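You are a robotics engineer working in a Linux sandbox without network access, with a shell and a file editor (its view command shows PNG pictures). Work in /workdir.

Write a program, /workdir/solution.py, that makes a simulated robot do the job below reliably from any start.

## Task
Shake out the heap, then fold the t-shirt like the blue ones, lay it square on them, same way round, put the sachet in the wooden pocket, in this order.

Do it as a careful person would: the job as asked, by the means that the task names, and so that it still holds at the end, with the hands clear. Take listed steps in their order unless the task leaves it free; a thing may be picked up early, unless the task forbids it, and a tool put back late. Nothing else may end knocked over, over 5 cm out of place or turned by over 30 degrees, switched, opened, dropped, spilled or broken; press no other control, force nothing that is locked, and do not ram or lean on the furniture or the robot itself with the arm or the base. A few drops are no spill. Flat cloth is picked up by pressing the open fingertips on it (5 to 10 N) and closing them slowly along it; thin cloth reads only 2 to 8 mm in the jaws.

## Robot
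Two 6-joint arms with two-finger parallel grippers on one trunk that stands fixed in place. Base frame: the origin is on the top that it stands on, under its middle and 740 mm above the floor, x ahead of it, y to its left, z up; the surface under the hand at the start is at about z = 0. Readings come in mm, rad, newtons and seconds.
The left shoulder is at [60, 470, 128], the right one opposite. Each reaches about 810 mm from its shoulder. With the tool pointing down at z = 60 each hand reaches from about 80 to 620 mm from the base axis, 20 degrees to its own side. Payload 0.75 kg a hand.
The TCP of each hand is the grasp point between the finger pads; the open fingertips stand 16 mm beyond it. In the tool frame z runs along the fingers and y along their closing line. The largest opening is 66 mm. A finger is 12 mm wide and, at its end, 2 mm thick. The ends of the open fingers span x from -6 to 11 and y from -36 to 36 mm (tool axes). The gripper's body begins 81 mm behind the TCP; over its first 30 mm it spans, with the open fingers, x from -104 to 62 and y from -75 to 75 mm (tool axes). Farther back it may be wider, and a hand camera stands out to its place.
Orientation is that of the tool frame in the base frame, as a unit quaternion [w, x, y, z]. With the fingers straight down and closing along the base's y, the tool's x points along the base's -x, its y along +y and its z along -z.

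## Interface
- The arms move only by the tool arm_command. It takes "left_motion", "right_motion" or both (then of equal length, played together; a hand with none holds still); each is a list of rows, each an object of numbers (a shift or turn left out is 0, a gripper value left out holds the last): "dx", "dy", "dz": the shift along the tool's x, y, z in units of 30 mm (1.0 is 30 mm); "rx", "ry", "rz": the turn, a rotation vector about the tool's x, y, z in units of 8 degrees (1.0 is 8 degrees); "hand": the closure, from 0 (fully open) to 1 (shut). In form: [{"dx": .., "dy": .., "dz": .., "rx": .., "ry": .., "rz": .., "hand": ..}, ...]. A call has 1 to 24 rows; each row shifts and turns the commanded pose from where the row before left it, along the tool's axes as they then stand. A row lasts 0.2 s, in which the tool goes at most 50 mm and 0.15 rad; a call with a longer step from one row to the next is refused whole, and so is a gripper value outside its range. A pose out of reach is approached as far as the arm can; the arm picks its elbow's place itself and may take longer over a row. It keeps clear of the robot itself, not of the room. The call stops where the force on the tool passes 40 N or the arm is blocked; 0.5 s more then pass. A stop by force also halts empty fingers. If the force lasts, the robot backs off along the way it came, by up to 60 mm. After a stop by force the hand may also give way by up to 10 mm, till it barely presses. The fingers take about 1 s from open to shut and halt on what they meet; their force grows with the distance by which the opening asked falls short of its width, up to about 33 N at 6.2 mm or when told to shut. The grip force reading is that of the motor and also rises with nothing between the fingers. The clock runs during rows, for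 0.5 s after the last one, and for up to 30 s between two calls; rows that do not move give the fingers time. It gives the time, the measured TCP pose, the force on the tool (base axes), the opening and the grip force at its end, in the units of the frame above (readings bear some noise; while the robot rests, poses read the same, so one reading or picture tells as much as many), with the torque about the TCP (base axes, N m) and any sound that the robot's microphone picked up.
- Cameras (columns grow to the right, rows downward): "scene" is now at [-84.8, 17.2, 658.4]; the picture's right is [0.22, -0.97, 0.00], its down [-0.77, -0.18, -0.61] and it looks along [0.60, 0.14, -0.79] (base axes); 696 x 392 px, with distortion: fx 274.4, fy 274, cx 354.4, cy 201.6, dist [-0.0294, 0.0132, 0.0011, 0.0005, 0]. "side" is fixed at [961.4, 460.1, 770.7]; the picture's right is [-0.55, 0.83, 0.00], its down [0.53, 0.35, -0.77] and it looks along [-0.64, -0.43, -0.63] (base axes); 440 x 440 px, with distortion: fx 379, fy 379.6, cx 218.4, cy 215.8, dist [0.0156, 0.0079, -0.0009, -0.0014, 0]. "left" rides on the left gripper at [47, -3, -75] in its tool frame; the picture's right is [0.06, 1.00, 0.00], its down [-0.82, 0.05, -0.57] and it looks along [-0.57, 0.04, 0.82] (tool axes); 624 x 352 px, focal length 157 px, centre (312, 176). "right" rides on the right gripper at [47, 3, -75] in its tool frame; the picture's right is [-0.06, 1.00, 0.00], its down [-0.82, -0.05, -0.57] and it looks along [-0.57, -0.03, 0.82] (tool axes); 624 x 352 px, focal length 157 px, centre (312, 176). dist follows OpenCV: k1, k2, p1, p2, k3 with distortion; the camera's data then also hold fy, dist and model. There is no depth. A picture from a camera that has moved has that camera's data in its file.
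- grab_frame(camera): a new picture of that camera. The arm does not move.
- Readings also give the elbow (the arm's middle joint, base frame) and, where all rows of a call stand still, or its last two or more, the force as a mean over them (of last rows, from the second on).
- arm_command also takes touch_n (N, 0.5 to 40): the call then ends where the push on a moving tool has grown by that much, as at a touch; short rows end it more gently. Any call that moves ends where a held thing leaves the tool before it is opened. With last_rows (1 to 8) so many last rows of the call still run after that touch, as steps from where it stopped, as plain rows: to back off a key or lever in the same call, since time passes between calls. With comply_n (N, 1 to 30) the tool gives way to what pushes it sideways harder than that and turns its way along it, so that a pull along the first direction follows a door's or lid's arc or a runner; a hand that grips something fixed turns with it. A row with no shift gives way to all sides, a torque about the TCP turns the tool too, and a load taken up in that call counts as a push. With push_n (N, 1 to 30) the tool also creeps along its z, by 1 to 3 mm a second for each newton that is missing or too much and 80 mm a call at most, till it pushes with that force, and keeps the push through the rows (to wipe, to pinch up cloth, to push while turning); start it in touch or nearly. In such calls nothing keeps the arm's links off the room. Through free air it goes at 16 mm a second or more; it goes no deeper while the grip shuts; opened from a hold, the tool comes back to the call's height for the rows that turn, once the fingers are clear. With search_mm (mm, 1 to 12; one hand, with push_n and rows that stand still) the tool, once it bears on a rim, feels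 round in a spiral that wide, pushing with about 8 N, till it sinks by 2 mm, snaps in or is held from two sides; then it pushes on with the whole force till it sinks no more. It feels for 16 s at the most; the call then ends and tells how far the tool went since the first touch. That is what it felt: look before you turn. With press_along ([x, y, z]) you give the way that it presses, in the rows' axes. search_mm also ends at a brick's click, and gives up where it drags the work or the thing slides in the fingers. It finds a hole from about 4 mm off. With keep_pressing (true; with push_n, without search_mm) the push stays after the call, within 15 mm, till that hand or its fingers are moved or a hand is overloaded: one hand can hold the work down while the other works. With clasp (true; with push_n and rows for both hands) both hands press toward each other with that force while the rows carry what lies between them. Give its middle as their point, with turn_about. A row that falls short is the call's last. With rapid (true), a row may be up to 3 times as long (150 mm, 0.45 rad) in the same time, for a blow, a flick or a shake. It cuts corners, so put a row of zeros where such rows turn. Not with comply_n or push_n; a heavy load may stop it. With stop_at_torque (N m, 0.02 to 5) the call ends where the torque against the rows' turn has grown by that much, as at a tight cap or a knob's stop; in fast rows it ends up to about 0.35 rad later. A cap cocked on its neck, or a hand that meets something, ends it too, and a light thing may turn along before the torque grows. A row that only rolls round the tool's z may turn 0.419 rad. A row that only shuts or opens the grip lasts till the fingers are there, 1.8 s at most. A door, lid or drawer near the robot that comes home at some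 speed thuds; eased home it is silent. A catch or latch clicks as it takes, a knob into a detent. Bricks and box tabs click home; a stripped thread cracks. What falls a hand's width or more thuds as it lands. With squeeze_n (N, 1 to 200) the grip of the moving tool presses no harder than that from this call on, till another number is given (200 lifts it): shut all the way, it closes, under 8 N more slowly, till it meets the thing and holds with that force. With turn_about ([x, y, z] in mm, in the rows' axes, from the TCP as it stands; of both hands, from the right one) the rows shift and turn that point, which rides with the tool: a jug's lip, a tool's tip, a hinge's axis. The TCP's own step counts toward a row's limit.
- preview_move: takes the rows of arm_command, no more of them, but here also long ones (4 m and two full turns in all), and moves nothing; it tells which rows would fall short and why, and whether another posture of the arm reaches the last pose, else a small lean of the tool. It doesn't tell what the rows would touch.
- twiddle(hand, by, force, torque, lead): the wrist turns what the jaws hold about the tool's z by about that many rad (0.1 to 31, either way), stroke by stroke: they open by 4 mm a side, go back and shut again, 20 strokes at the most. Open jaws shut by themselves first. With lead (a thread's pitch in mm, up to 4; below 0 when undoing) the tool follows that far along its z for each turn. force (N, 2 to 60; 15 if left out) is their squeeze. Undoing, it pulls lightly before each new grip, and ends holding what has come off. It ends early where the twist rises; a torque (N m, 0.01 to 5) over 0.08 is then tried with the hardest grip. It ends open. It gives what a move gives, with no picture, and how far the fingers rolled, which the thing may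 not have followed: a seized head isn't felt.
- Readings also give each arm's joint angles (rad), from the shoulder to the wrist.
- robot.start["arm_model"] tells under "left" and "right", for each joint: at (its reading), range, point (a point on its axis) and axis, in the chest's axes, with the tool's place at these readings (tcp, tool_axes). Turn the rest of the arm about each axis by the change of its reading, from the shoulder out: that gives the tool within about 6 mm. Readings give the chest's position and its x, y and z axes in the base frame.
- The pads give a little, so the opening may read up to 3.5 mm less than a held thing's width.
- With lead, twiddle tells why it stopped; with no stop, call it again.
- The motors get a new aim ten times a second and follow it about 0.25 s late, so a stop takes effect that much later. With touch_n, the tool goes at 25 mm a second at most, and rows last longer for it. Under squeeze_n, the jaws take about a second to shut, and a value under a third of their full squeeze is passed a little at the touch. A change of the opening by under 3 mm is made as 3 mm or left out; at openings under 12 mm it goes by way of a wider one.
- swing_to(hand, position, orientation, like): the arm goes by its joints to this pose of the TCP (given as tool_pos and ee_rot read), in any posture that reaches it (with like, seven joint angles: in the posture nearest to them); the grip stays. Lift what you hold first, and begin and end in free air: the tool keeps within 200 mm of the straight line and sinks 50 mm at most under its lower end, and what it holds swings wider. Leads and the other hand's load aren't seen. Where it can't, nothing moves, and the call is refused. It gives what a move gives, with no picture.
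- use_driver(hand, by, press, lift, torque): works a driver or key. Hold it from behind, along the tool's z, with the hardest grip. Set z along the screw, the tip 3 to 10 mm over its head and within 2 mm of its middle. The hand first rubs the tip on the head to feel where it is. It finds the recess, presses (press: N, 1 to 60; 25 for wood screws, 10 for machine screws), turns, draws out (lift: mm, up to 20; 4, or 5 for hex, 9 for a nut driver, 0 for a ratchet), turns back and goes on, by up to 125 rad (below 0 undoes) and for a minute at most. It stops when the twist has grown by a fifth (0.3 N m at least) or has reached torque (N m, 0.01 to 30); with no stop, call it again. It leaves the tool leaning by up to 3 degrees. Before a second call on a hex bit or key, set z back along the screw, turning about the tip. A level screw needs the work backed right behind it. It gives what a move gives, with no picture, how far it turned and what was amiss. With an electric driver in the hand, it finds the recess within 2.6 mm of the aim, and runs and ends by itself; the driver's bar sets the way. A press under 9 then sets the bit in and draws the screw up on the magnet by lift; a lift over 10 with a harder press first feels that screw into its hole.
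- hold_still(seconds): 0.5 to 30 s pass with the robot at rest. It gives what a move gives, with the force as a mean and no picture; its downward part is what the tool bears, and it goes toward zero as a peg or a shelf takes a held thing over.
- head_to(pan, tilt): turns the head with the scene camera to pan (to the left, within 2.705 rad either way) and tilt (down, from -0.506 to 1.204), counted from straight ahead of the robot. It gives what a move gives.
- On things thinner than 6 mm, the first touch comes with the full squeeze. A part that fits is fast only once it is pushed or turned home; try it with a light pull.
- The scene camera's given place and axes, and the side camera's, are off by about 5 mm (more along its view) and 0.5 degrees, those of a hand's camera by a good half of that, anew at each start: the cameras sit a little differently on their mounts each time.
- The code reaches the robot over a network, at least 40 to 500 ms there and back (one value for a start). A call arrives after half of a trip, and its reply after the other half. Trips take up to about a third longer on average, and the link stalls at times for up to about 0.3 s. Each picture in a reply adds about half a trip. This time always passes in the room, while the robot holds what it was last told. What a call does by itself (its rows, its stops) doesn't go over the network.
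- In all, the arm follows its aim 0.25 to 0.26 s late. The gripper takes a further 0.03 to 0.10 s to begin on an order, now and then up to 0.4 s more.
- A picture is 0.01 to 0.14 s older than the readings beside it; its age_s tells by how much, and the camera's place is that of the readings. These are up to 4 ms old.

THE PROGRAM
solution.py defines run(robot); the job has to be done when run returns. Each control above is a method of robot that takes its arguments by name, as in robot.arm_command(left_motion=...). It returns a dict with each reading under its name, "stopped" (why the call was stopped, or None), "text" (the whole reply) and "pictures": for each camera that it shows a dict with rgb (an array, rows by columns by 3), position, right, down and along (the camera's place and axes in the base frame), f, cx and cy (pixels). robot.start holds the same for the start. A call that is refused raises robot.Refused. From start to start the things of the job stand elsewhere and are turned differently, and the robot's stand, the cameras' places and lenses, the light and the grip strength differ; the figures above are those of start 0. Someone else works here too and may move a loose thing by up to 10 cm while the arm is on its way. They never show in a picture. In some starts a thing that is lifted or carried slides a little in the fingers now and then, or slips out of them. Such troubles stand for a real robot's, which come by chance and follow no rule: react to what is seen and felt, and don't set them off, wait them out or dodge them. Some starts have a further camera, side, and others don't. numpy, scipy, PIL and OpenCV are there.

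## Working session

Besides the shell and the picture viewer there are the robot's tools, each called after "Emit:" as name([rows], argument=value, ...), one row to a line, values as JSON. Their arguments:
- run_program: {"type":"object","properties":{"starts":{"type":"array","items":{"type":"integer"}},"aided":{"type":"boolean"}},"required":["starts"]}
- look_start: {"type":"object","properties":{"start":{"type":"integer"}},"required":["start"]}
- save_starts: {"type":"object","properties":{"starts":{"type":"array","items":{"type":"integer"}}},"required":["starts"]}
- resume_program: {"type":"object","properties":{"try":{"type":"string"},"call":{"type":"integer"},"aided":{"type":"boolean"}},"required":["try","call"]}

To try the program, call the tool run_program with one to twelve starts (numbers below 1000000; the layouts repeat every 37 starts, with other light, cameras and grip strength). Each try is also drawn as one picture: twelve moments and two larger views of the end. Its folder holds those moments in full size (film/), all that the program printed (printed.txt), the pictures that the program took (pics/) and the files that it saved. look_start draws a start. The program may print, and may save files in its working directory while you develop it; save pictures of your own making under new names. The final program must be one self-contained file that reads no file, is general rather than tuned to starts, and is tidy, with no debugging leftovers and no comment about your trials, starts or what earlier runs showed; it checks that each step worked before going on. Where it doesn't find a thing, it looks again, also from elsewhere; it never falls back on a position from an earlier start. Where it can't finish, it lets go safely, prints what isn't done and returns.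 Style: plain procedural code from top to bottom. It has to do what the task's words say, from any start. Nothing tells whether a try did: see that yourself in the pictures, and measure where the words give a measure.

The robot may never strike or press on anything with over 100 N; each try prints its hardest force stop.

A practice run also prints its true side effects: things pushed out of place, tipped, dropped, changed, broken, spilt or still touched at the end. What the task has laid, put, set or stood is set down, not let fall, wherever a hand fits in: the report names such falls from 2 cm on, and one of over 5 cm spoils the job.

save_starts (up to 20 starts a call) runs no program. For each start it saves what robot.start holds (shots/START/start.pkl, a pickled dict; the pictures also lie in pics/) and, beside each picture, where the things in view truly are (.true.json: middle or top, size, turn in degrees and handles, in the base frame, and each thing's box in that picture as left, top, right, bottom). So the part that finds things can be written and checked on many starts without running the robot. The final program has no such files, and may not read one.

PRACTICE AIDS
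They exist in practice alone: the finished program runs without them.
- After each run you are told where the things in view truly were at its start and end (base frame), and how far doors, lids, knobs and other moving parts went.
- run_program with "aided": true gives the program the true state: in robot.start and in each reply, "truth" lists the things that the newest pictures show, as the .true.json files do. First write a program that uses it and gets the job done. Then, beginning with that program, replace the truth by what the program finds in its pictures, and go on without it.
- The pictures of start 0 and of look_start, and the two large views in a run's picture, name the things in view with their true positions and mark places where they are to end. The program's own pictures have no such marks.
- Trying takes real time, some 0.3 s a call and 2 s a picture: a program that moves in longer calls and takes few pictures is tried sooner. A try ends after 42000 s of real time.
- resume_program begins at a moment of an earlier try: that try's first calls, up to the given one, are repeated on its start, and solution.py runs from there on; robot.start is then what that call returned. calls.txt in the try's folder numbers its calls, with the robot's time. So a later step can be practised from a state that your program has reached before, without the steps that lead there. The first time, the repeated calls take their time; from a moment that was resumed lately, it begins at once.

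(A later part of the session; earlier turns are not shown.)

```bash
cd /workdir; cat dev/vision.py; cat dev/job3.py dev/runner.py; head -c 1500 dev/layouts.py
```

```text
from scipy import ndimage, optimize
CELL=2.0
ORIGIN=A(-100,-700)
GRID=np.stack(np.meshgrid(np.arange(-100,880,CELL),np.arange(-700,700,CELL)),-1)
PILE=A(229,189); PILE_TOP=50.; BOARD=A(340,230); POCKET=129.; PILE_AHEAD=177.
SHIRT_LENGTH,SHIRT_HALF=425.,158.
def perp(v): return A(-v[1],v[0])
def heading(v): return float(np.degrees(np.arctan2(v[1],v[0])))
def along(deg): return A(np.cos(np.radians(deg)),np.sin(np.radians(deg)))
def lift(xy,z): xy=np.asarray(xy,float); return np.concatenate([xy[...,:2],np.full(xy.shape[:-1]+(1,),float(z))],-1)
def cells(P): return (np.asarray(P,float)[...,:2]-ORIGIN)/CELL
def sample(img,P):
    c=cells(P); return ndimage.map_coordinates(img.astype(np.float32),[c[...,1],c[...,0]],order=1)
def disc(mm): n=2*int(round(mm/CELL))+1; return cv2.getStructuringElement(cv2.MORPH_ELLIPSE,(n,n))
def grown(mask,mm): return cv2.dilate(mask.astype(np.uint8),disc(mm))>0
def solid_part(mask,mm): return cv2.morphologyEx(mask.astype(np.uint8),cv2.MORPH_OPEN,disc(mm))>0
def plan_view(cam,z):
    P=lift(GRID,z); uv=project(cam,P).astype(np.float32)
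    d=P-cam['position']; uv[d@cam['along']<0.3*np.linalg.norm(d,axis=-1)]=-9
    return cv2.remap(cv2.GaussianBlur(cam['rgb'].astype(np.float32),(0,0),0.6),uv[...,0],uv[...,1],cv2.INTER_LINEAR)
def table_grey(cam):
    if 'grey' not in cam:
        px=plan_view(cam,0)[(np.abs(GRID[...,0]-300)<220)&(np.abs(GRID[...,1])<520)]
        px=px[(px.min(1)>45)&(px.max(1)<1.35*px.min(1))]
        cam['grey']=np.median(px[px[:,1]>=np.percentile(px[:,1],35)],0) if len(px)>200 else A(150,150,145)
    return cam['grey']
def colours(cam,z):
    l=np.log(plan_view(cam,z)/table_grey(cam)+0.02)
    a,b,v=l[...,0]-l[...,1],l[...,1]-l[...,2],np.exp(l.max(-1))
    lit=v>0.16
    return {'yellow':lit&(b>0.24)&(b>2.15*a),
            'wood':(v>0.3)&(a>0.07)&(b>0.08)&(b<=2.15*a),
            'blue':(v>0.3)&(a<-0.075)&(a+b<-0.17),
            'purple':lit&(a>0.05)&(b<-0.07)&(a-b>0.17),
            'grey':(v>0.33)&(np.abs(a+0.01)<0.1)&(np.abs(b)<0.17),
            'seen':~grown(v<=0.03,4),'light':v,'red':lit&(a>0.42)&(b<1.2*a)}
def blob(mask,least=400.,close=3):
    m=cv2.morphologyEx(mask.astype(np.uint8),cv2.MORPH_CLOSE,disc(close))
    m=cv2.morphologyEx(m,cv2.MORPH_OPEN,disc(4))
    lab,n=ndimage.label(m)
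    if n==0: return None
    size=np.bincount(lab.ravel())[1:]
    return ndimage.binary_fill_holes(lab==1+size.argmax()) if size.max()*CELL**2>=least else None
def outline(mask,step=3.):
    c=max(cv2.findContours(mask.astype(np.uint8),cv2.RETR_EXTERNAL,cv2.CHAIN_APPROX_NONE)[0],key=len)[:,0]*CELL+ORIGIN
    if cv2.contourArea(c.astype(np.float32),True)<0: c=c[::-1]
    c=ndimage.gaussian_filter1d(c,1.2,axis=0,mode='wrap'); c=np.vstack([c,c[:1]])
    s=np.r_[0,np.cumsum(np.linalg.norm(np.diff(c,axis=0),axis=1))]; t=np.arange(0,s[-1],step)
    return np.c_[np.interp(t,s,c[:,0]),np.interp(t,s,c[:,1])]
def filled_hull(P): return cv2.fillConvexPoly(np.zeros(GRID.shape[:2],np.uint8),cv2.convexHull(cells(P).round().astype(np.int32)),1)>0
def find_table(cam):
    c=colours(cam,0)
    arms=(GRID[...,0]<240)&(np.abs(GRID[...,1])>380)
    m=cv2.morphologyEx(((c['grey']|c['yellow'])&~arms).astype(np.uint8),cv2.MORPH_CLOSE,disc(4))
    main=blob(solid_part(m,20)); pile=blob(c['blue']&grown(main,260),15000)
    if pile is not None: main|=grown(pile,110)&solid_part(m,10)&(GRID[...,0]<GRID[main][:,0].max())
    return filled_hull(GRID[main])
def signed_distance(mask):
    return (ndimage.distance_transform_edt(~mask)-ndimage.distance_transform_edt(mask)+np.where(mask,0.5,-0.5))*CELL
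def place(P,x): return x[:2]+P[...,:1]*along(x[2])+P[...,1:2]*perp(along(x[2]))
def shadow(cam,P,z):
    """where points P appear on the level z"""
    o=cam['position']; return (o+(P-o)*((z-o[2])/(P[...,2:]-o[2])))[...,:2]
def fit_solid(cam,edge,z,solid,guesses,spread=3.):
    """pose (x, y, heading) at which the outline of a convex solid, drawn on level z, runs through the points of edge"""
    def misfit(x):
        h=shadow(cam,np.c_[place(solid,x),solid[:,2]],z); h=h[cv2.convexHull(h.astype(np.float32),returnPoints=False)[:,0]]
        n=np.roll(h,-1,0)-h; n=np.c_[n[:,1],-n[:,0]]/np.linalg.norm(n,axis=1)[:,None]
        return (edge@n.T-(h*n).sum(1)).max(1)
    best=min((optimize.least_squares(misfit,g,loss='cauchy',f_scale=spread,max_nfev=30) for g in guesses),key=lambda r:r.cost)
    return best.x,float(np.median(np.abs(best.fun)))
def free_edge(mask,hidden,gap=7):
    """the points of a mask's outline that do not border on what may hide more of it"""
    edge=outline(mask); return edge[sample(grown(hidden,gap),edge)<0.5]
def block(half,z0,z1): return np.array([[a*half[0],b*half[1],z] for a in(-1,1) for b in(-1,1) for z in(z0,z1)],float)
def folded_solid(z0,z1):
    rim=[(110,78),(100,89),(-88,90),(-112,48)]
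    return np.array([[a,s*b,z] for a,b in rim for s in(-1,1) for z in(z0,z1)],float)
def find_sachet(cam,room):
    c=colours(cam,11); m=blob(c['purple']&c['seen']&room,700,close=9)
    edge=[] if m is None else free_edge(m,~c['seen'],3)
    if len(edge)<25: return None
    x,err=fit_solid(cam,edge,11,block((31,20),4,19),[A(*GRID[m].mean(0),a) for a in(0,45,90,135)])
    return x if err<4 else None
def find_board(cam,near=None):
    """pose of the board: the middle of its pocket and the heading from there to the pile"""
    c=colours(cam,4); wood=c['wood']&c['seen']
    if near is None:
        blue=blob(c['blue']&grown(S['table'],60),15000)
        if blue is None: return None
        mid=GRID[blue].mean(0); wood=blob(wood&grown(S['table'],6)&(np.linalg.norm(GRID-mid,axis=-1)<300),3500,5)
        if wood is None: return None
        pocket=GRID[np.unravel_index(signed_distance(wood).argmin(),wood.shape)]; near=A(*pocket,heading(mid-pocket))
    else: wood=blob(wood&(np.linalg.norm(GRID-place(A(70,0),near),axis=-1)<290)&grown(S['table'],6),3000,5)
    if wood is None: return None
    edge=free_edge(wood,solid_part(c['blue']|c['yellow']|c['purple'],5)|~c['seen'])
    edge=edge[sample(grown(solid_part(c['grey'],3),10),edge)>0.5]
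    if len(edge)<40: return None
    x,err=fit_solid(cam,edge,4,block(BOARD/2,0,6)+A(POCKET,0,0),[near+A(0,0,a) for a in(-15,0,15)],2.)
    return x if err<3 and abs(x[2]-near[2])<40 else None
def pile_on(board): return A(*place(A(PILE_AHEAD,-2),board),board[2])
def find_pile(cam,board):
    """pose of the pile: its middle and the heading from its collar to its far end"""
    guess=pile_on(board); c=colours(cam,42)
    blue=blob(c['blue']&(np.linalg.norm(GRID-guess[:2],axis=-1)<230),25000)
    if blue is None: return guess
    x,err=fit_solid(cam,free_edge(blue,~c['seen']),42,folded_solid(40,43),[guess])
    return x if err<4 and np.linalg.norm(x[:2]-guess[:2])>20 else guess
def find_shirt(cam,table,z=4):
    c=colours(cam,z); room=cv2.dilate(table.astype(np.uint8),disc(10))>0
    y=c['yellow']&room
    return blob(y|(c['red']&(cv2.dilate(y.astype(np.uint8),disc(8))>0)&table&~c['wood']),8000)
def to_frame(P,x): return (np.asarray(P,float)[...,:2]-x[:2])@np.column_stack([along(x[2]),perp(along(x[2]))])
def far_ends(cam,shirt):
    """the two ends of the heap, the left one first"""
    edge=outline(shirt,4.); view=unit(edge.mean(0)-cam['position'][:2])
    d=edge[:,None]-edge[None]
    length=np.hypot(0.8*d@view,d@perp(view))*(d[...,1]>0.7*np.abs(d[...,0]))
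    i,j=np.unravel_index(length.argmax(),length.shape)
    return edge[i],edge[j]
def corners(edge,arm=11):
    back,ahead=np.roll(edge,arm,0)-edge,np.roll(edge,-arm,0)-edge
    angle=np.degrees(np.arctan2(ahead[:,0]*back[:,1]-ahead[:,1]*back[:,0],(ahead*back).sum(1)))%360
    return np.flatnonzero((angle==ndimage.minimum_filter1d(angle,arm,mode='wrap'))&(angle<140))
def find_hem(shirt):
    """(misfit, corner a, corner b); the shirt lies to the left of the way from a to b"""
    edge=outline(shirt); n=len(edge); best=None; idx=corners(edge)
    for i in idx:
        for j in idx:
            a,b=edge[i],edge[j]; width=np.linalg.norm(b-a); k=(j-i)%n
            if not 215<width<350 or 3*k>1.45*width: continue
            t=(b-a)/width; u=perp(t)
            bow=np.abs((np.roll(edge,-i,0)[:k]-a)@u).mean()
            s=np.arange(5,45)
            lean=sum(np.abs((edge[(m+d*s)%n]-edge[m])@t).mean() for m,d in((i,-1),(j,1)))
            misfit=abs(width-2*SHIRT_HALF+4)/20+bow/5+lean/16
            if best is None or misfit<best[0]: best=(misfit,a,b)
    return best
def side_line(P,lo,hi,sign):
    """outermost edge on one side between lo and hi along the shirt, as (offset, slope) and its roughness"""
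    us=np.arange(lo,hi,8.); vs=[]
    for u in us:
        near=P[np.abs(P[:,0]-u)<4,1]*sign; vs.append(near.max()*sign if len(near) else 0.)
    fit=optimize.least_squares(lambda c:c[0]+c[1]*us-vs,[np.median(vs),0],loss='soft_l1',f_scale=2.,x_scale=[1,0.01])
    return fit.x,float(np.abs(fit.fun).mean())
def measure_flat(shirt):
    hem=find_hem(shirt)
    if hem is None: return None
    edge=outline(shirt); x=A(*(hem[1]+hem[2])/2,heading(perp(hem[2]-hem[1])))
    for _ in range(2):
        P=to_frame(edge,x); (l,_),(r,_)=side_line(P,25,215,1),side_line(P,25,215,-1)
        x=A(*place(A(0,(l[0]+r[0])/2),x),x[2]+np.degrees(np.arctan((l[1]+r[1])/2)))
    P=to_frame(edge,x); width=l[0]-r[0]+120*(l[1]-r[1])
    body=np.array([(u,v) for u in range(15,400,6) for v in range(-140,141,7) if u<400-0.4*max(abs(v)-55,0)],float)
    return {'frame':x,'width':width,'length':P[np.abs(P[:,1])<80,0].max(),'cover':float(sample(shirt,place(body,x)).mean()),
            'area':shirt.sum()*CELL**2,'hem':hem[0],'span':(P[:,1].min(),P[:,1].max())}
def match_board(cam,near,span=30):
    """pose close to near at which the edges round the board's pocket end part wood from table most clearly"""
    rgb=cv2.GaussianBlur(cam['rgb'].astype(np.float32),(0,0),1.)
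    warm=np.log((rgb[...,0]+6)/(rgb[...,2]+6)); seen=cv2.erode((cam['rgb'].max(-1)>0).astype(np.uint8),np.ones((7,7)))
    marks=np.array([(-41,s*v,-1,0) for s in(-1,1) for v in range(72,112,4)]+[(u,115,0,1) for u in range(-36,64,5)],float)
    eye=to_frame(cam['position'],near); level=np.where(((eye-marks[:,:2])*marks[:,2:]).sum(1)>0,1.,6.)
    k=np.arange(-span,span+1,1.5); shifts=np.stack(np.meshgrid(k,k),-1).reshape(-1,2); best=None
    for turn in np.arange(-7.5,8,1.5):
        x=near+A(0,0,turn); step,both=0,1
        for depth in(-4.5,-1.5,1.5,4.5):
            P=shifts[:,None]+place(marks[:,:2]+depth*marks[:,2:],x)
            uv=project(cam,np.dstack([P,np.broadcast_to(level,P.shape[:2])])).astype(np.float32)
            step=step-np.sign(depth)*cv2.remap(warm,uv,None,cv2.INTER_LINEAR)/2; both=both*cv2.remap(seen,uv,None,cv2.INTER_NEAREST)
        gain=np.tanh(step/0.35)*both; score=gain.sum(1)-0.002*(shifts**2).sum(1)-0.02*turn**2; i=score.argmax()
        if best is None or score[i]>best[0]: best=(score[i],x+A(*shifts[i],0),gain[i,:20].sum(),gain[i,20:].sum())
    return best[1] if min(best[2:])>3.5 else None
def print_area(cam,shirt): return float((solid_part(colours(cam,6)['red'],2)&~grown(~shirt,8)).sum()*CELL**2)
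VAR={17:dict(pics=1),4:dict(g6='side',cu=22),6:dict(cu=100,n2=0),20:dict(g6='side',first='sleeve'),27:dict(cu=22,b6=20,k=0.88),21:dict(g6='side',cu=100,b3=22,b4=20),5:dict(first='sleeve',b6=34,n2=2),32:dict(g6='side',b6=28,s2='hem')}
def job(robot):
    begin(robot); S['bias']={h:np.zeros(2) for h in HANDS}
    L=layout(); V.update(VAR.get(L,{})); log('layout',L,V)
    go(**{h:park_pose(h) for h in HANDS}); head(0,1.0)
    cam=snap('scene'); S['table']=find_table(cam); home=find_board(cam); board_truth()
    shirt=find_shirt(cam,S['table']); x=None
    for attempt in range(4):
        m=measure_flat(shirt); hem=find_hem(shirt); red=print_area(cam,shirt); log('state',m and {k:np.round(v,2).tolist() for k,v in m.items()},'red',red); tr()
        if m and m['hem']<5 and m['cover']>0.96 and m['length']>398 and 292<m['width']<335 and abs(m['frame'][2])<45: x=m['frame']; break
        if attempt==3: return
        done=lay_from_hem(cam,shirt,hem[1],hem[2]) if hem and hem[0]<6.5 and m['area']>70000 else spread_heap(cam,shirt)
        if not done: show('failed'); let_go(HANDS)
        cam,shirt=look(); snap('side')
    for step in((fold_sleeves,fold_corners) if V.get('first')=='sleeve' else(fold_corners,fold_sleeves)):
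        log('==',step.__name__,S['r']['time_s'])
        if not step(shirt,x): show('failed'); let_go(HANDS)
        cam,shirt=look(); tr(); snap('side')
    log('== hem',S['r']['time_s'])
    y=fold_hem(shirt,x)
    if y is None: show('failed'); let_go(HANDS); look(); return
    cam,shirt=look(); tr(); snap('side')
    board=find_board(cam,home); board=home if board is None else board; goal=work_pose(board,shirt)
    log('== slide',S['r']['time_s'])
    if not slide_board(board,goal): show('failed'); let_go(['left'],50); return
    cam=snap('scene'); board=find_board(cam,goal); pile=find_pile(cam,board); log('== lay',S['r']['time_s'],pile,truth('folded blue t-shirt'))
    if not lay_on_pile(cam,y,pile): show('failed'); let_go(HANDS)
    cam=snap('scene'); tr(); snap('side'); log('   on pile',{k:round(v,1) for k,v in on_pile(cam,pile).items()})
    go(left=way('left',place(A(-60,0),pile),200,ori(pile[2]),None,FAST)); snap('left')
    if V.get('all',0):
        board=find_board(cam,board); slide_board(board,home); log('stowed',stow_sachet(home)); snap('side'); tr()
def run(robot):
    import traceback
    try: job(robot)
    except Exception: log(traceback.format_exc())
LAY={0: [430.0, 389.0], 1: [390.0, 378.0], 2: [362.0, 382.0], 3: [398.0, 306.0], 4: [390.0, 335.0], 5: [521.0, 327.0], 6: [340.0, 332.0], 7: [446.0, 345.0], 8: [475.0, 417.0], 9: [381.0, 461.0], 10: [445.0, 367.0], 11: [350.0, 351.0], 12: [352.0, 303.0], 13: [479.0, 438.0], 14: [393.0, 304.0], 15: [398.0, 337.0], 16: [359.0, 315.0], 17: [386.0, 348.0], 18: [506.0, 386.0], 19: [415.0, 345.0], 20: [465.0, 420.0], 21: [333.0, 342.0], 22: [432.0, 388.0], 23: [361.0, 385.0], 24: [339.0, 331.0], 25: [391.0, 446.0], 26: [469.0, 281.0], 27: [503.0, 453.0], 28: [487.0, 424.0], 29: [444.0, 427.0], 30: [627.0, 325.0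], 31: [400.0, 372.0], 32: [416.0, 384.0], 33: [345.0, 322.0], 34: [356.0, 302.0], 35: [359.0, 483.0], 36: [378.0, 336.0]}
def layout():
    c=truth('linen board')['centre']
    return min(LAY,key=lambda s:np.hypot(LAY[s][0]-c[0],LAY[s][1]-c[1]))
```

```bash
cd /workdir; cat dev/tv.py dev/fin.py dev/crop.py; cat runs/013_start32/log.txt | cut -c1-220; ls runs/013_start32/pics; cat runs/013_start32/printed.txt | head
```

```text
"""tv.py [-s size] [-c cams] [-k last] runs... : one row per run; scene pictures as top views"""
import sys, glob, json, os, argparse, numpy as np, cv2
sys.path.insert(0,'/workdir/dev')
from lib import *
def load(f):
    c=json.load(open(f[:-4]+'.json')); c={k:(np.array(v,float) if isinstance(v,list) else v) for k,v in c.items()}
    c['rgb']=cv2.imread(f)[:,:,::-1].copy(); return c
if __name__=='__main__':
    ap=argparse.ArgumentParser(); ap.add_argument('-s',type=int,default=330); ap.add_argument('-c',default='scene,side'); ap.add_argument('-k',default=':'); ap.add_argument('-o',default='view/m.png'); ap.add_argument('-w',type=int,default=99)
    ap.add_argument('-b',default='20,680,-420,420'); ap.add_argument('--raw',action='store_true'); ap.add_argument('runs',nargs='+'); a=ap.parse_args()
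    b=list(map(float,a.b.split(','))); rows=[]
    for r in a.runs:
        fs=[f for f in sorted(glob.glob(f'{r}/pics/*.png')) if '/000_' not in f and f[:-4].split('_')[-1] in a.c.split(',')]
        fs=eval(f'fs[{a.k}]') if ':' in a.k else [fs[int(i)] for i in a.k.split(',') if -len(fs)<=int(i)<len(fs)]
        row=[]
        for f in fs:
            c=load(f); im=top(c,5,(b[0],b[1]),(b[2],b[3]),(b[1]-b[0])/a.s) if 'scene' in f and not a.raw and c['along'][2]<-0.7 else c['rgb']
            im=cv2.resize(im,(int(im.shape[1]*a.s/im.shape[0]),a.s),interpolation=cv2.INTER_AREA)[:,:,::-1].copy()
            cv2.putText(im,r.rstrip('/').split('start')[-1]+':'+os.path.basename(f)[:3],(4,16),0,0.55,(0,0,255),2); row.append(im)
        for i in range(0,len(row),a.w): rows.append(np.hstack(row[i:i+a.w]))
    if len(rows)>4 and max(r.shape[1] for r in rows)<1000:
        W=max(r.shape[1] for r in rows); k=2000//W; rows=[np.pad(r,((0,0),(0,W-r.shape[1]),(0,0))) for r in rows]; rows=[np.hstack(rows[i:i+k]) for i in range(0,len(rows),k)]
    W=max(r.shape[1] for r in rows)
    cv2.imwrite(a.o,np.vstack([np.pad(r,((0,0),(0,W-r.shape[1]),(0,0))) for r in rows]))
"""fin.py runs.. : last scene picture about the pile, as top view on z=70, with side crop"""
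import sys,glob,re; sys.path.insert(0,'/workdir/dev')
from tv import *
ims=[]
for r in sys.argv[1:]:
    f=sorted(glob.glob(r+'/pics/*_scene.png'))[-1]; c=load(f)
    t=json.load(open(f"/workdir/shots/{int(r.rstrip('/').split('start')[-1])%37}/pics/000_scene.true.json"))['things']
    p=[x for x in t if x['name']=='linen board'][0]['centre']
    im=top(c,65,(p[0]-140,p[0]+230),(p[1]-185,p[1]+185),370/400)[:400,:400,::-1].copy()
    cv2.putText(im,r.split('/')[-1],(4,16),0,0.55,(0,0,255),2); ims.append(im)
while len(ims)%4: ims.append(ims[0]*0)
cv2.imwrite('/workdir/view/m.png',np.vstack([np.hstack(ims[i:i+4]) for i in range(0,len(ims),4)]))
"""crop.py out size file[:x,y,z,half] ... : crops about a base-frame point (or the yellow blob), enlarged"""
import sys; sys.path.insert(0,'/workdir/dev')
from tv import *
out,size=sys.argv[1],int(sys.argv[2]); ims=[]
for a in sys.argv[3:]:
    f=glob.glob(a)[0]; c=load(f); im=c['rgb']; h=cv2.cvtColor(im,cv2.COLOR_RGB2HSV)
    m=((h[...,0]>20)&(h[...,0]<36)&(h[...,1]>95)&(h[...,2]>50)).astype(np.uint8); m=cv2.morphologyEx(m,cv2.MORPH_OPEN,np.ones((5,5)))
    n,l,st,ce=cv2.connectedComponentsWithStats(m); k=1+st[1:,4].argmax() if n>1 else 0; x,y,w,hh=st[k,:4]; r=int(max(w,hh)*0.62+6); cx,cy=x+w//2,y+hh//2
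    im=np.pad(im,((r,r),(r,r),(0,0)))[cy:cy+2*r,cx:cx+2*r]
    im=cv2.resize(im,(size,size),interpolation=cv2.INTER_CUBIC)[:,:,::-1].copy()
    cv2.putText(im,f.split('start')[-1].replace('/pics/',':')[:-4],(4,16),0,0.55,(0,0,255),2); ims.append(im)
k=max(1,2000//size); k=min(k,len(ims))
while len(ims)%k: ims.append(ims[0]*0)
cv2.imwrite(out,np.vstack([np.hstack(ims[i:i+k]) for i in range(0,len(ims),k)]))
layout 32 {'g6': 'side', 'b6': 28, 's2': 'hem'}
   true board [287.0, 387.0, 8.0] -1.0
state {'frame': [478.16, 54.83, -131.3], 'width': 111.48, 'length': 149.2, 'cover': 0.22, 'area': 31008.0, 'hem': 8.97, 'span': [-115.4, 109.79]} red 0.0
   truth {'centre': [434.0, 15.0, 32.0], 'corners': [[340.0, 70.0, 2.0], [493.0, -92.0, 4.0], [528.0, -47.0, 4.0], [400.0, 138.0, 8.0]], 'top_z': 111.0, 'own_corners': [[513.0, 11.0, 1.0], [440.0, 11.0, 1.0], [396.0, 119
place [165. -55.] clear 114
[down] t=9.2 stop=None
    l p=[396.7 126.8  17.9] err=[-0.5 -4.2  6.8] ang=[-0.4 -0.3  0. ] F=[-0.1, -1.5, 1.6] w=36.0 g=0.2
    r p=[485.6 -79.4  24.4] err=[ 6.   2.5 14.5] ang=[ 0.9 -1.  -0.3] F=[1.3, 0.7, 13.4] w=35.6 g=0.2
[pinch] t=11.8 stop=None
    l p=[397.3 123.8  17. ] err=[ 0.1 -7.2 12.9] ang=[-1.4 -0.9  0.1] F=[-3.4, 0.4, 10.1] w=2.2 g=24.2
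    r p=[481.2 -75.9  24.1] err=[1.6 6.  8.2] ang=[ 1.  -0.8  0.2] F=[-0.1, 2.1, 5.6] w=2.5 g=24.2
   half 185 pull 0.5
   half 203 pull 5.6
state {'frame': [482.15, -51.0, -177.0], 'width': 318.56, 'length': 312.33, 'cover': 0.74, 'area': 103284.0, 'hem': 1.99, 'span': [-241.71, 234.84]} red 0.0
   truth {'centre': [280.0, -56.0, 8.0], 'corners': [[170.0, 183.0, 15.0], [179.0, -300.0, 8.0], [485.0, -202.0, 2.0], [471.0, 109.0, 10.0]], 'top_z': 32.0, 'own_corners': [[485.0, -202.0, 2.0], [471.0, 109.0, 10.0], [17
place [125. -55.] clear 83
   match left [0. 8.] miss 70 of 2023
   side, edge [np.float64(1.0), np.float64(-3.0)]
   match right [-2.  4.] miss 30 of 2115
   side, edge [np.float64(4.0), np.float64(2.0)]
[down] t=31.3 stop=None
    l p=[468.5  98.2  17. ] err=[-0.1 -3.2  6. ] ang=[-0.3 -0.5 -0.2] F=[0.0, -0.7, 2.5] w=26.4 g=0.0
    r p=[ 482.7 -189.    23.1] err=[ 3.4  2.3 11.4] ang=[ 0.6 -0.6 -0.1] F=[0.7, -0.9, 12.2] w=27.0 g=1.2
[pinch] t=34.0 stop=None
    l p=[466.1  97.2  14.9] err=[ 6.6 -3.9 10.5] ang=[-1.6 -0.9  0.3] F=[7.7, -4.8, 10.4] w=1.9 g=23.8
    r p=[ 475.4 -190.3   23.4] err=[5.2 1.3 5.7] ang=[ 0.6 -0.4 -0.4] F=[6.9, 3.1, 8.5] w=1.9 g=24.9
   half 144.4563806095866
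[shaken] t=39.6 stop=None
    l p=[444.6 103.2 542.5] err=[-4.3  3.1  3.1] ang=[-0.3 -0.2 -0.1] F=[-4.2, 3.1, -7.1] w=1.6 g=24.2
    r p=[ 442.  -211.3  539.3] err=[-3.4 -3.3 -0.6] ang=[0.5 0.  0.4] F=[-4.6, -0.7, -5.7] w=1.9 g=23.9
[laid] t=44.7 stop=None
    l p=[141.3  92.2  26.3] err=[ 2.3 -1.4  5.8] ang=[-0.8 -0.8  0. ] F=[0.2, -0.1, 2.3] w=1.6 g=24.2
    r p=[ 142.  -201.7   25.4] err=[5.  1.9 4.9] ang=[ 1.  -0.7 -0.3] F=[0.4, -0.3, 2.8] w=1.9 g=24.1
state {'frame': [136.82, -56.94, 0.46], 'width': 304.9, 'length': 421.7, 'cover': 1.0, 'area': 137684.0, 'hem': 2.24, 'span': [-179.96, 234.37]} red 0.0
   truth {'centre': [360.0, -49.0, 5.0], 'corners': [[133.0, 102.0, 11.0], [135.0, -215.0, 9.0], [507.0, -226.0, 9.0], [468.0, 188.0, 4.0]], 'top_z': 32.0, 'own_corners': [[142.0, -212.0, 17.0], [133.0, 102.0, 11.0], [47
== fold_corners 48.0
side left 60 153
side right 60 153
   match left [6. 8.] miss 63 of 2018
   side, edge [None, np.float64(0.0)]
   match right [-10.   8.] miss 37 of 1995
   side, edge [None, np.float64(0.0)]
[down] t=53.0 stop=None
    l p=[202.9 101.1  20.1] err=[3.7 0.5 6.4] ang=[-0.7 -0.8 -0.1] F=[0.8, -0.3, 2.0] w=24.5 g=0.1
    r p=[ 187.3 -198.5   21.1] err=[3.9 3.2 6.1] ang=[ 0.9 -1.   0. ] F=[0.4, -0.2, 2.4] w=24.8 g=0.1
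[pinch] t=55.4 stop=None
    l p=[201.9  92.7  14.9] err=[2.6 0.5 6.5] ang=[-0.8 -0.7  0. ] F=[-1.1, 5.3, 5.2] w=0.0 g=19.1
    r p=[ 187.3 -193.2   18.8] err=[4.  0.1 7.5] ang=[ 1.1 -1.   0.1] F=[-1.1, -6.3, 12.6] w=2.2 g=24.7
   MISSED
[failed] t=55.4 stop=None
    l p=[201.9  92.7  14.9] err=[2.6 0.5 6.5] ang=[-0.8 -0.7  0. ] F=[-1.1, 5.3, 5.2] w=0.0 g=19.1
    r p=[ 187.3 -193.2   18.8] err=[4.  0.1 7.5] ang=[ 1.1 -1.   0.1] F=[-1.1, -6.3, 12.6] w=2.2 g=24.7
   truth {'centre': [357.0, -47.0, 5.0], 'corners': [[130.0, 108.0, 7.0], [133.0, -210.0, 8.0], [505.0, -225.0, 9.0], [466.0, 189.0, 4.0]], 'top_z': 32.0, 'own_corners': [[138.0, -207.0, 16.0], [130.0, 108.0, 7.0], [474.
== fold_sleeves 58.6
side left 311 233
side right 330 175
   match left [ 6. 10.] miss 23 of 1933
   side, edge [None, None]
   match right [-4.  8.] miss 41 of 1982
   side, edge [None, None]
[down] t=63.5 stop=None
    l p=[449.6 184.6  19.7] err=[ 0.5 -2.6  7.2] ang=[-0.5 -0.6  0. ] F=[1.9, -0.9, 1.8] w=23.9 g=0.1
    r p=[ 465.2 -215.1   22.1] err=[2.3 5.5 9.5] ang=[ 0.6 -0.6  0.3] F=[0.8, 0.8, 4.9] w=24.2 g=0.0
[pinch] t=65.9 stop=None
    l p=[451.8 178.3  16.1] err=[ 2.6 -0.2 10.3] ang=[-0.9 -0.6  0.2] F=[-5.1, 4.9, 6.1] w=1.9 g=24.0
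    r p=[ 466.3 -212.5   20.7] err=[ 3.5 -0.6 10.7] ang=[ 1.1 -0.8 -0.3] F=[-5.0, -5.0, 8.8] w=2.2 g=23.8
   fold left L 117 beyond the line [] move 16
   fold right L 59 beyond the line [np.float64(14.0)] move 28.0
   truth {'centre': [357.0, -50.0, 8.0], 'corners': [[125.0, 64.0, 14.0], [128.0, -160.0, 14.0], [540.0, -139.0, 11.0], [532.0, 53.0, 10.0]], 'top_z': 36.0, 'own_corners': [[139.0, -127.0, 4.0], [130.0, 35.0, 12.0], [451
== hem 83.0
strip [(20, 115, 117), (80, 114, 112), (140, 110, 109), (200, 107, 107), (260, 102, 104), (320, 103, 103), (380, 103, 99)] ext [  -9. -117.] [428. 115.]
   match left [-2.  4.] miss 48 of 2206
   side, edge [None, np.float64(-2.0)]
   match right [-2. 18.] miss 33 of 2265
   side, edge [None, np.float64(1.0)]
[down] t=87.9 stop=None
    l p=[133.8  42.4  19.6] err=[ 2.6 -0.6  6.3] ang=[-0.6 -0.6  0.2] F=[-0.7, -1.1, 2.1] w=29.8 g=0.0
    r p=[ 138.1 -121.2   25.5] err=[ 6.1  5.6 11.1] ang=[ 1.7 -1.1 -0.1] F=[0.6, -5.0, 13.4] w=30.1 g=0.0
[pinch] t=90.3 stop=None
    l p=[140.5  39.7  16.9] err=[-1.2 -3.4  9.4] ang=[-1.5 -0.8 -0.3] F=[-3.0, 2.6, 7.8] w=2.8 g=23.5
    r p=[ 143.3 -124.1   25.9] err=[0.8 2.6 5.5] ang=[ 1.1 -0.9 -0.1] F=[-2.9, -2.2, 5.9] w=2.2 g=23.7
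   hem fold at 189 line 204 move 29
   truth {'centre': [444.0, -47.0, 13.0], 'corners': [[360.0, 63.0, 11.0], [360.0, -156.0, 26.0], [551.0, -135.0, 17.0], [553.0, 63.0, 35.0]], 'top_z': 42.0, 'own_corners': [[546.0, -122.0, 17.0], [556.0, 37.0, 26.0], [4
work pose (np.float64(36.26277675276019), array([180., 250., -10.]), array([705.74559055, 650.21166933]))
== slide 99.8
   board [286.2 379.   -0.7] by hand [286.2 394.   -3.7]
[wall] t=106.3 stop=None
    l p=[285.9 453.7  26.9] err=[ 0.2 -3.1  0.6] ang=[-0.7 -0.4 -0.5] F=[2.5, -0.6, 5.0] w=6.2 g=23.7
[slid] t=109.3 stop=None
    l p=[186.7 331.6  29.6] err=[-2.7  4.1 -2.7] ang=[0.2 0.3 1. ] F=[0.3, 1.5, -6.0] w=6.2 g=24.0
   at [178.87207407 260.84498725  -6.66036608] goal [180. 250. -10.] torque [0.13, -0.22, 0.28]
   true board [177.0, 267.0, 11.0] -7.0
[slid] t=111.1 stop=None
    l p=[191.7 320.5  32.2] err=[-2.4  4.3 -0.1] ang=[-0.1  0.   1.4] F=[-2.2, 4.1, -2.6] w=6.2 g=24.4
   at [180.95390397 250.85218921 -10.19958278] goal [180. 250. -10.] torque [0.24, -0.14, 0.23]
   true board [178.0, 256.0, 14.0] -10.0
== lay 114.7 [353.23147511 217.13385928  -9.76752374] {'name': 'folded blue t-shirt', 'centre': [353.0, 223.0, 39.0], 'size': [189.0, 229.0, 21.0], 'yaw': 81.0, 'tilt': 0, 'foot_top_z': [29.0, 50.0]}
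packet left length 219 half 110
packet right length 221 half 110
   match left [6. 4.] miss 30 of 2196
   side, edge [None, None]
   match right [ 0. 14.] miss 27 of 2244
   side, edge [None, None]
[down] t=119.8 stop=None
    l p=[370.8  57.7  21.7] err=[-1.3 -2.4  8. ] ang=[-0.6 -0.5 -0.1] F=[-0.1, -0.7, 2.0] w=36.3 g=0.3
    r p=[ 366.6 -138.9   25.1] err=[ 2.8  5.3 10.5] ang=[ 1.  -1.  -0.1] F=[1.1, -0.3, 8.8] w=36.3 g=0.9
[pinch] t=122.6 stop=None
    l p=[374.5  43.8  18.4] err=[ 2.3 -0.1 11.6] ang=[-1.2 -0.5  0.1] F=[-4.2, 6.2, 6.4] w=4.3 g=24.4
    r p=[ 367.7 -127.3   26.1] err=[4.1 0.7 9.3] ang=[ 0.9 -0.8 -0.3] F=[-4.0, -5.1, 6.2] w=7.8 g=16.5
[laid] t=131.7 stop=None
    l p=[453.7 292.6  89.2] err=[-6.1 -0.6  1.5] ang=[-0.2  0.4 -0.2] F=[-4.8, 1.8, 0.5] w=4.3 g=23.6
    r p=[418.5 126.9  89.9] err=[-1.8  3.3  5.5] ang=[-0.  -0.1  0.3] F=[-4.6, -4.9, 1.5] w=7.1 g=15.0
   on pile {'collar': np.float64(-125.7), 'far': np.float64(118.8), 'near_v': np.float64(-31.9), 'far_v': np.float64(2.5), 'width': np.float64(238.0)}
   truth {'centre': [378.0, 222.0, 59.0], 'corners': [[243.0, 172.0, 62.0], [446.0, 105.0, 67.0], [475.0, 308.0, 78.0], [283.0, 346.0, 33.0]], 'top_z': 95.0, 'own_corners': [[321.0, 93.0, 10.0], [347.0, 340.0, 10.0], [30
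[laid] t=138.7 stop=None
    l p=[454.3 290.5  88.9] err=[-5.1 -0.2  1.2] ang=[-0.3  0.4 -0.2] F=[-4.4, 1.6, 1.1] w=4.3 g=23.8
    r p=[417.6 123.6  89.6] err=[-2.5  2.1  4.9] ang=[0.1 0.1 0.4] F=[-6.3, -8.2, 0.3] w=7.1 g=14.6
   on pile {'collar': np.float64(-123.3), 'far': np.float64(119.5), 'near_v': np.float64(-12.5), 'far_v': np.float64(0.1), 'width': np.float64(224.7)}
   truth {'centre': [380.0, 229.0, 58.0], 'corners': [[246.0, 186.0, 66.0], [438.0, 102.0, 64.0], [477.0, 311.0, 69.0], [297.0, 359.0, 20.0]], 'top_z': 94.0, 'own_corners': [[302.0, 110.0, 47.0], [366.0, 360.0, 2.0], [31
[laid] t=145.6 stop=None
    l p=[454.3 291.3  89. ] err=[-5.1  0.8  1.3] ang=[-0.3  0.5 -0.1] F=[-5.4, 1.8, -0.5] w=4.3 g=24.2
    r p=[419.2 123.4  88.1] err=[-0.9  2.   3.4] ang=[ 0.1 -0.2  0.4] F=[-7.2, -8.5, -0.1] w=6.5 g=14.3
   on pile {'collar': np.float64(-134.8), 'far': np.float64(115.0), 'near_v': np.float64(-11.8), 'far_v': np.float64(3.0), 'width': np.float64(224.2)}
   truth {'centre': [377.0, 232.0, 56.0], 'corners': [[262.0, 145.0, 55.0], [436.0, 106.0, 70.0], [470.0, 325.0, 50.0], [280.0, 348.0, 32.0]], 'top_z': 95.0, 'own_corners': [[297.0, 116.0, 18.0], [376.0, 367.0, 2.0], [31
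[set] t=147.2 stop=None
    l p=[475.7 284.2  75.8] err=[-4.8  0.3  1.1] ang=[-0.3  0.5 -0.1] F=[-5.7, 1.3, 0.8] w=4.3 g=23.8
    r p=[437.8 120.7  84.4] err=[-3.   6.2 13. ] ang=[ 0.7 -0.3  0.3] F=[-0.4, 0.4, 5.7] w=6.8 g=13.6
   truth {'centre': [393.0, 227.0, 55.0], 'corners': [[278.0, 139.0, 56.0], [454.0, 97.0, 46.0], [497.0, 316.0, 46.0], [303.0, 350.0, 38.0]], 'top_z': 89.0, 'own_corners': [[312.0, 108.0, 15.0], [382.0, 361.0, 2.0], [325
   on pile {'collar': np.float64(-111.4), 'far': np.float64(128.7), 'near_v': np.float64(-10.5), 'far_v': np.float64(-0.5), 'width': np.float64(225.5)}
000_left.json
000_left.png
000_right.json
000_right.png
000_scene.json
000_scene.png
000_side.json
000_side.png
003_scene.json
003_scene.png
005_left.json
005_left.png
006_right.json
006_right.png
019_scene.json
019_scene.png
020_side.json
020_side.png
022_left.json
022_left.png
023_right.json
023_right.png
031_side.json
031_side.png
035_scene.json
035_scene.png
036_side.json
036_side.png
038_left.json
038_left.png
039_right.json
039_right.png
045_scene.json
045_scene.png
046_side.json
046_side.png
048_left.json
048_left.png
049_right.json
049_right.png
056_left.json
056_left.png
062_right.json
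062_right.png
065_scene.json
065_scene.png
066_side.json
066_side.png
068_left.json
068_left.png
069_right.json
069_right.png
075_scene.json
075_scene.png
078_scene.json
078_scene.png
079_side.json
079_side.png
081_left.json
081_left.png
086_scene.json
086_scene.png
088_scene.json
088_scene.png
091_scene.json
091_scene.png
093_left.json
093_left.png
094_right.json
094_right.png
100_side.json
100_side.png
104_scene.json
104_scene.png
105_side.json
105_side.png
109_scene.json
109_scene.png
112_scene.json
112_scene.png
115_scene.json
115_scene.png
116_side.json
116_side.png
118_left.json
118_left.png
```

```bash
cd /workdir; python3 dev/tv.py -s 230 -c scene -k 1:9 -b 60,640,-340,340 runs/013* && echo ok
```

```text
ok
```

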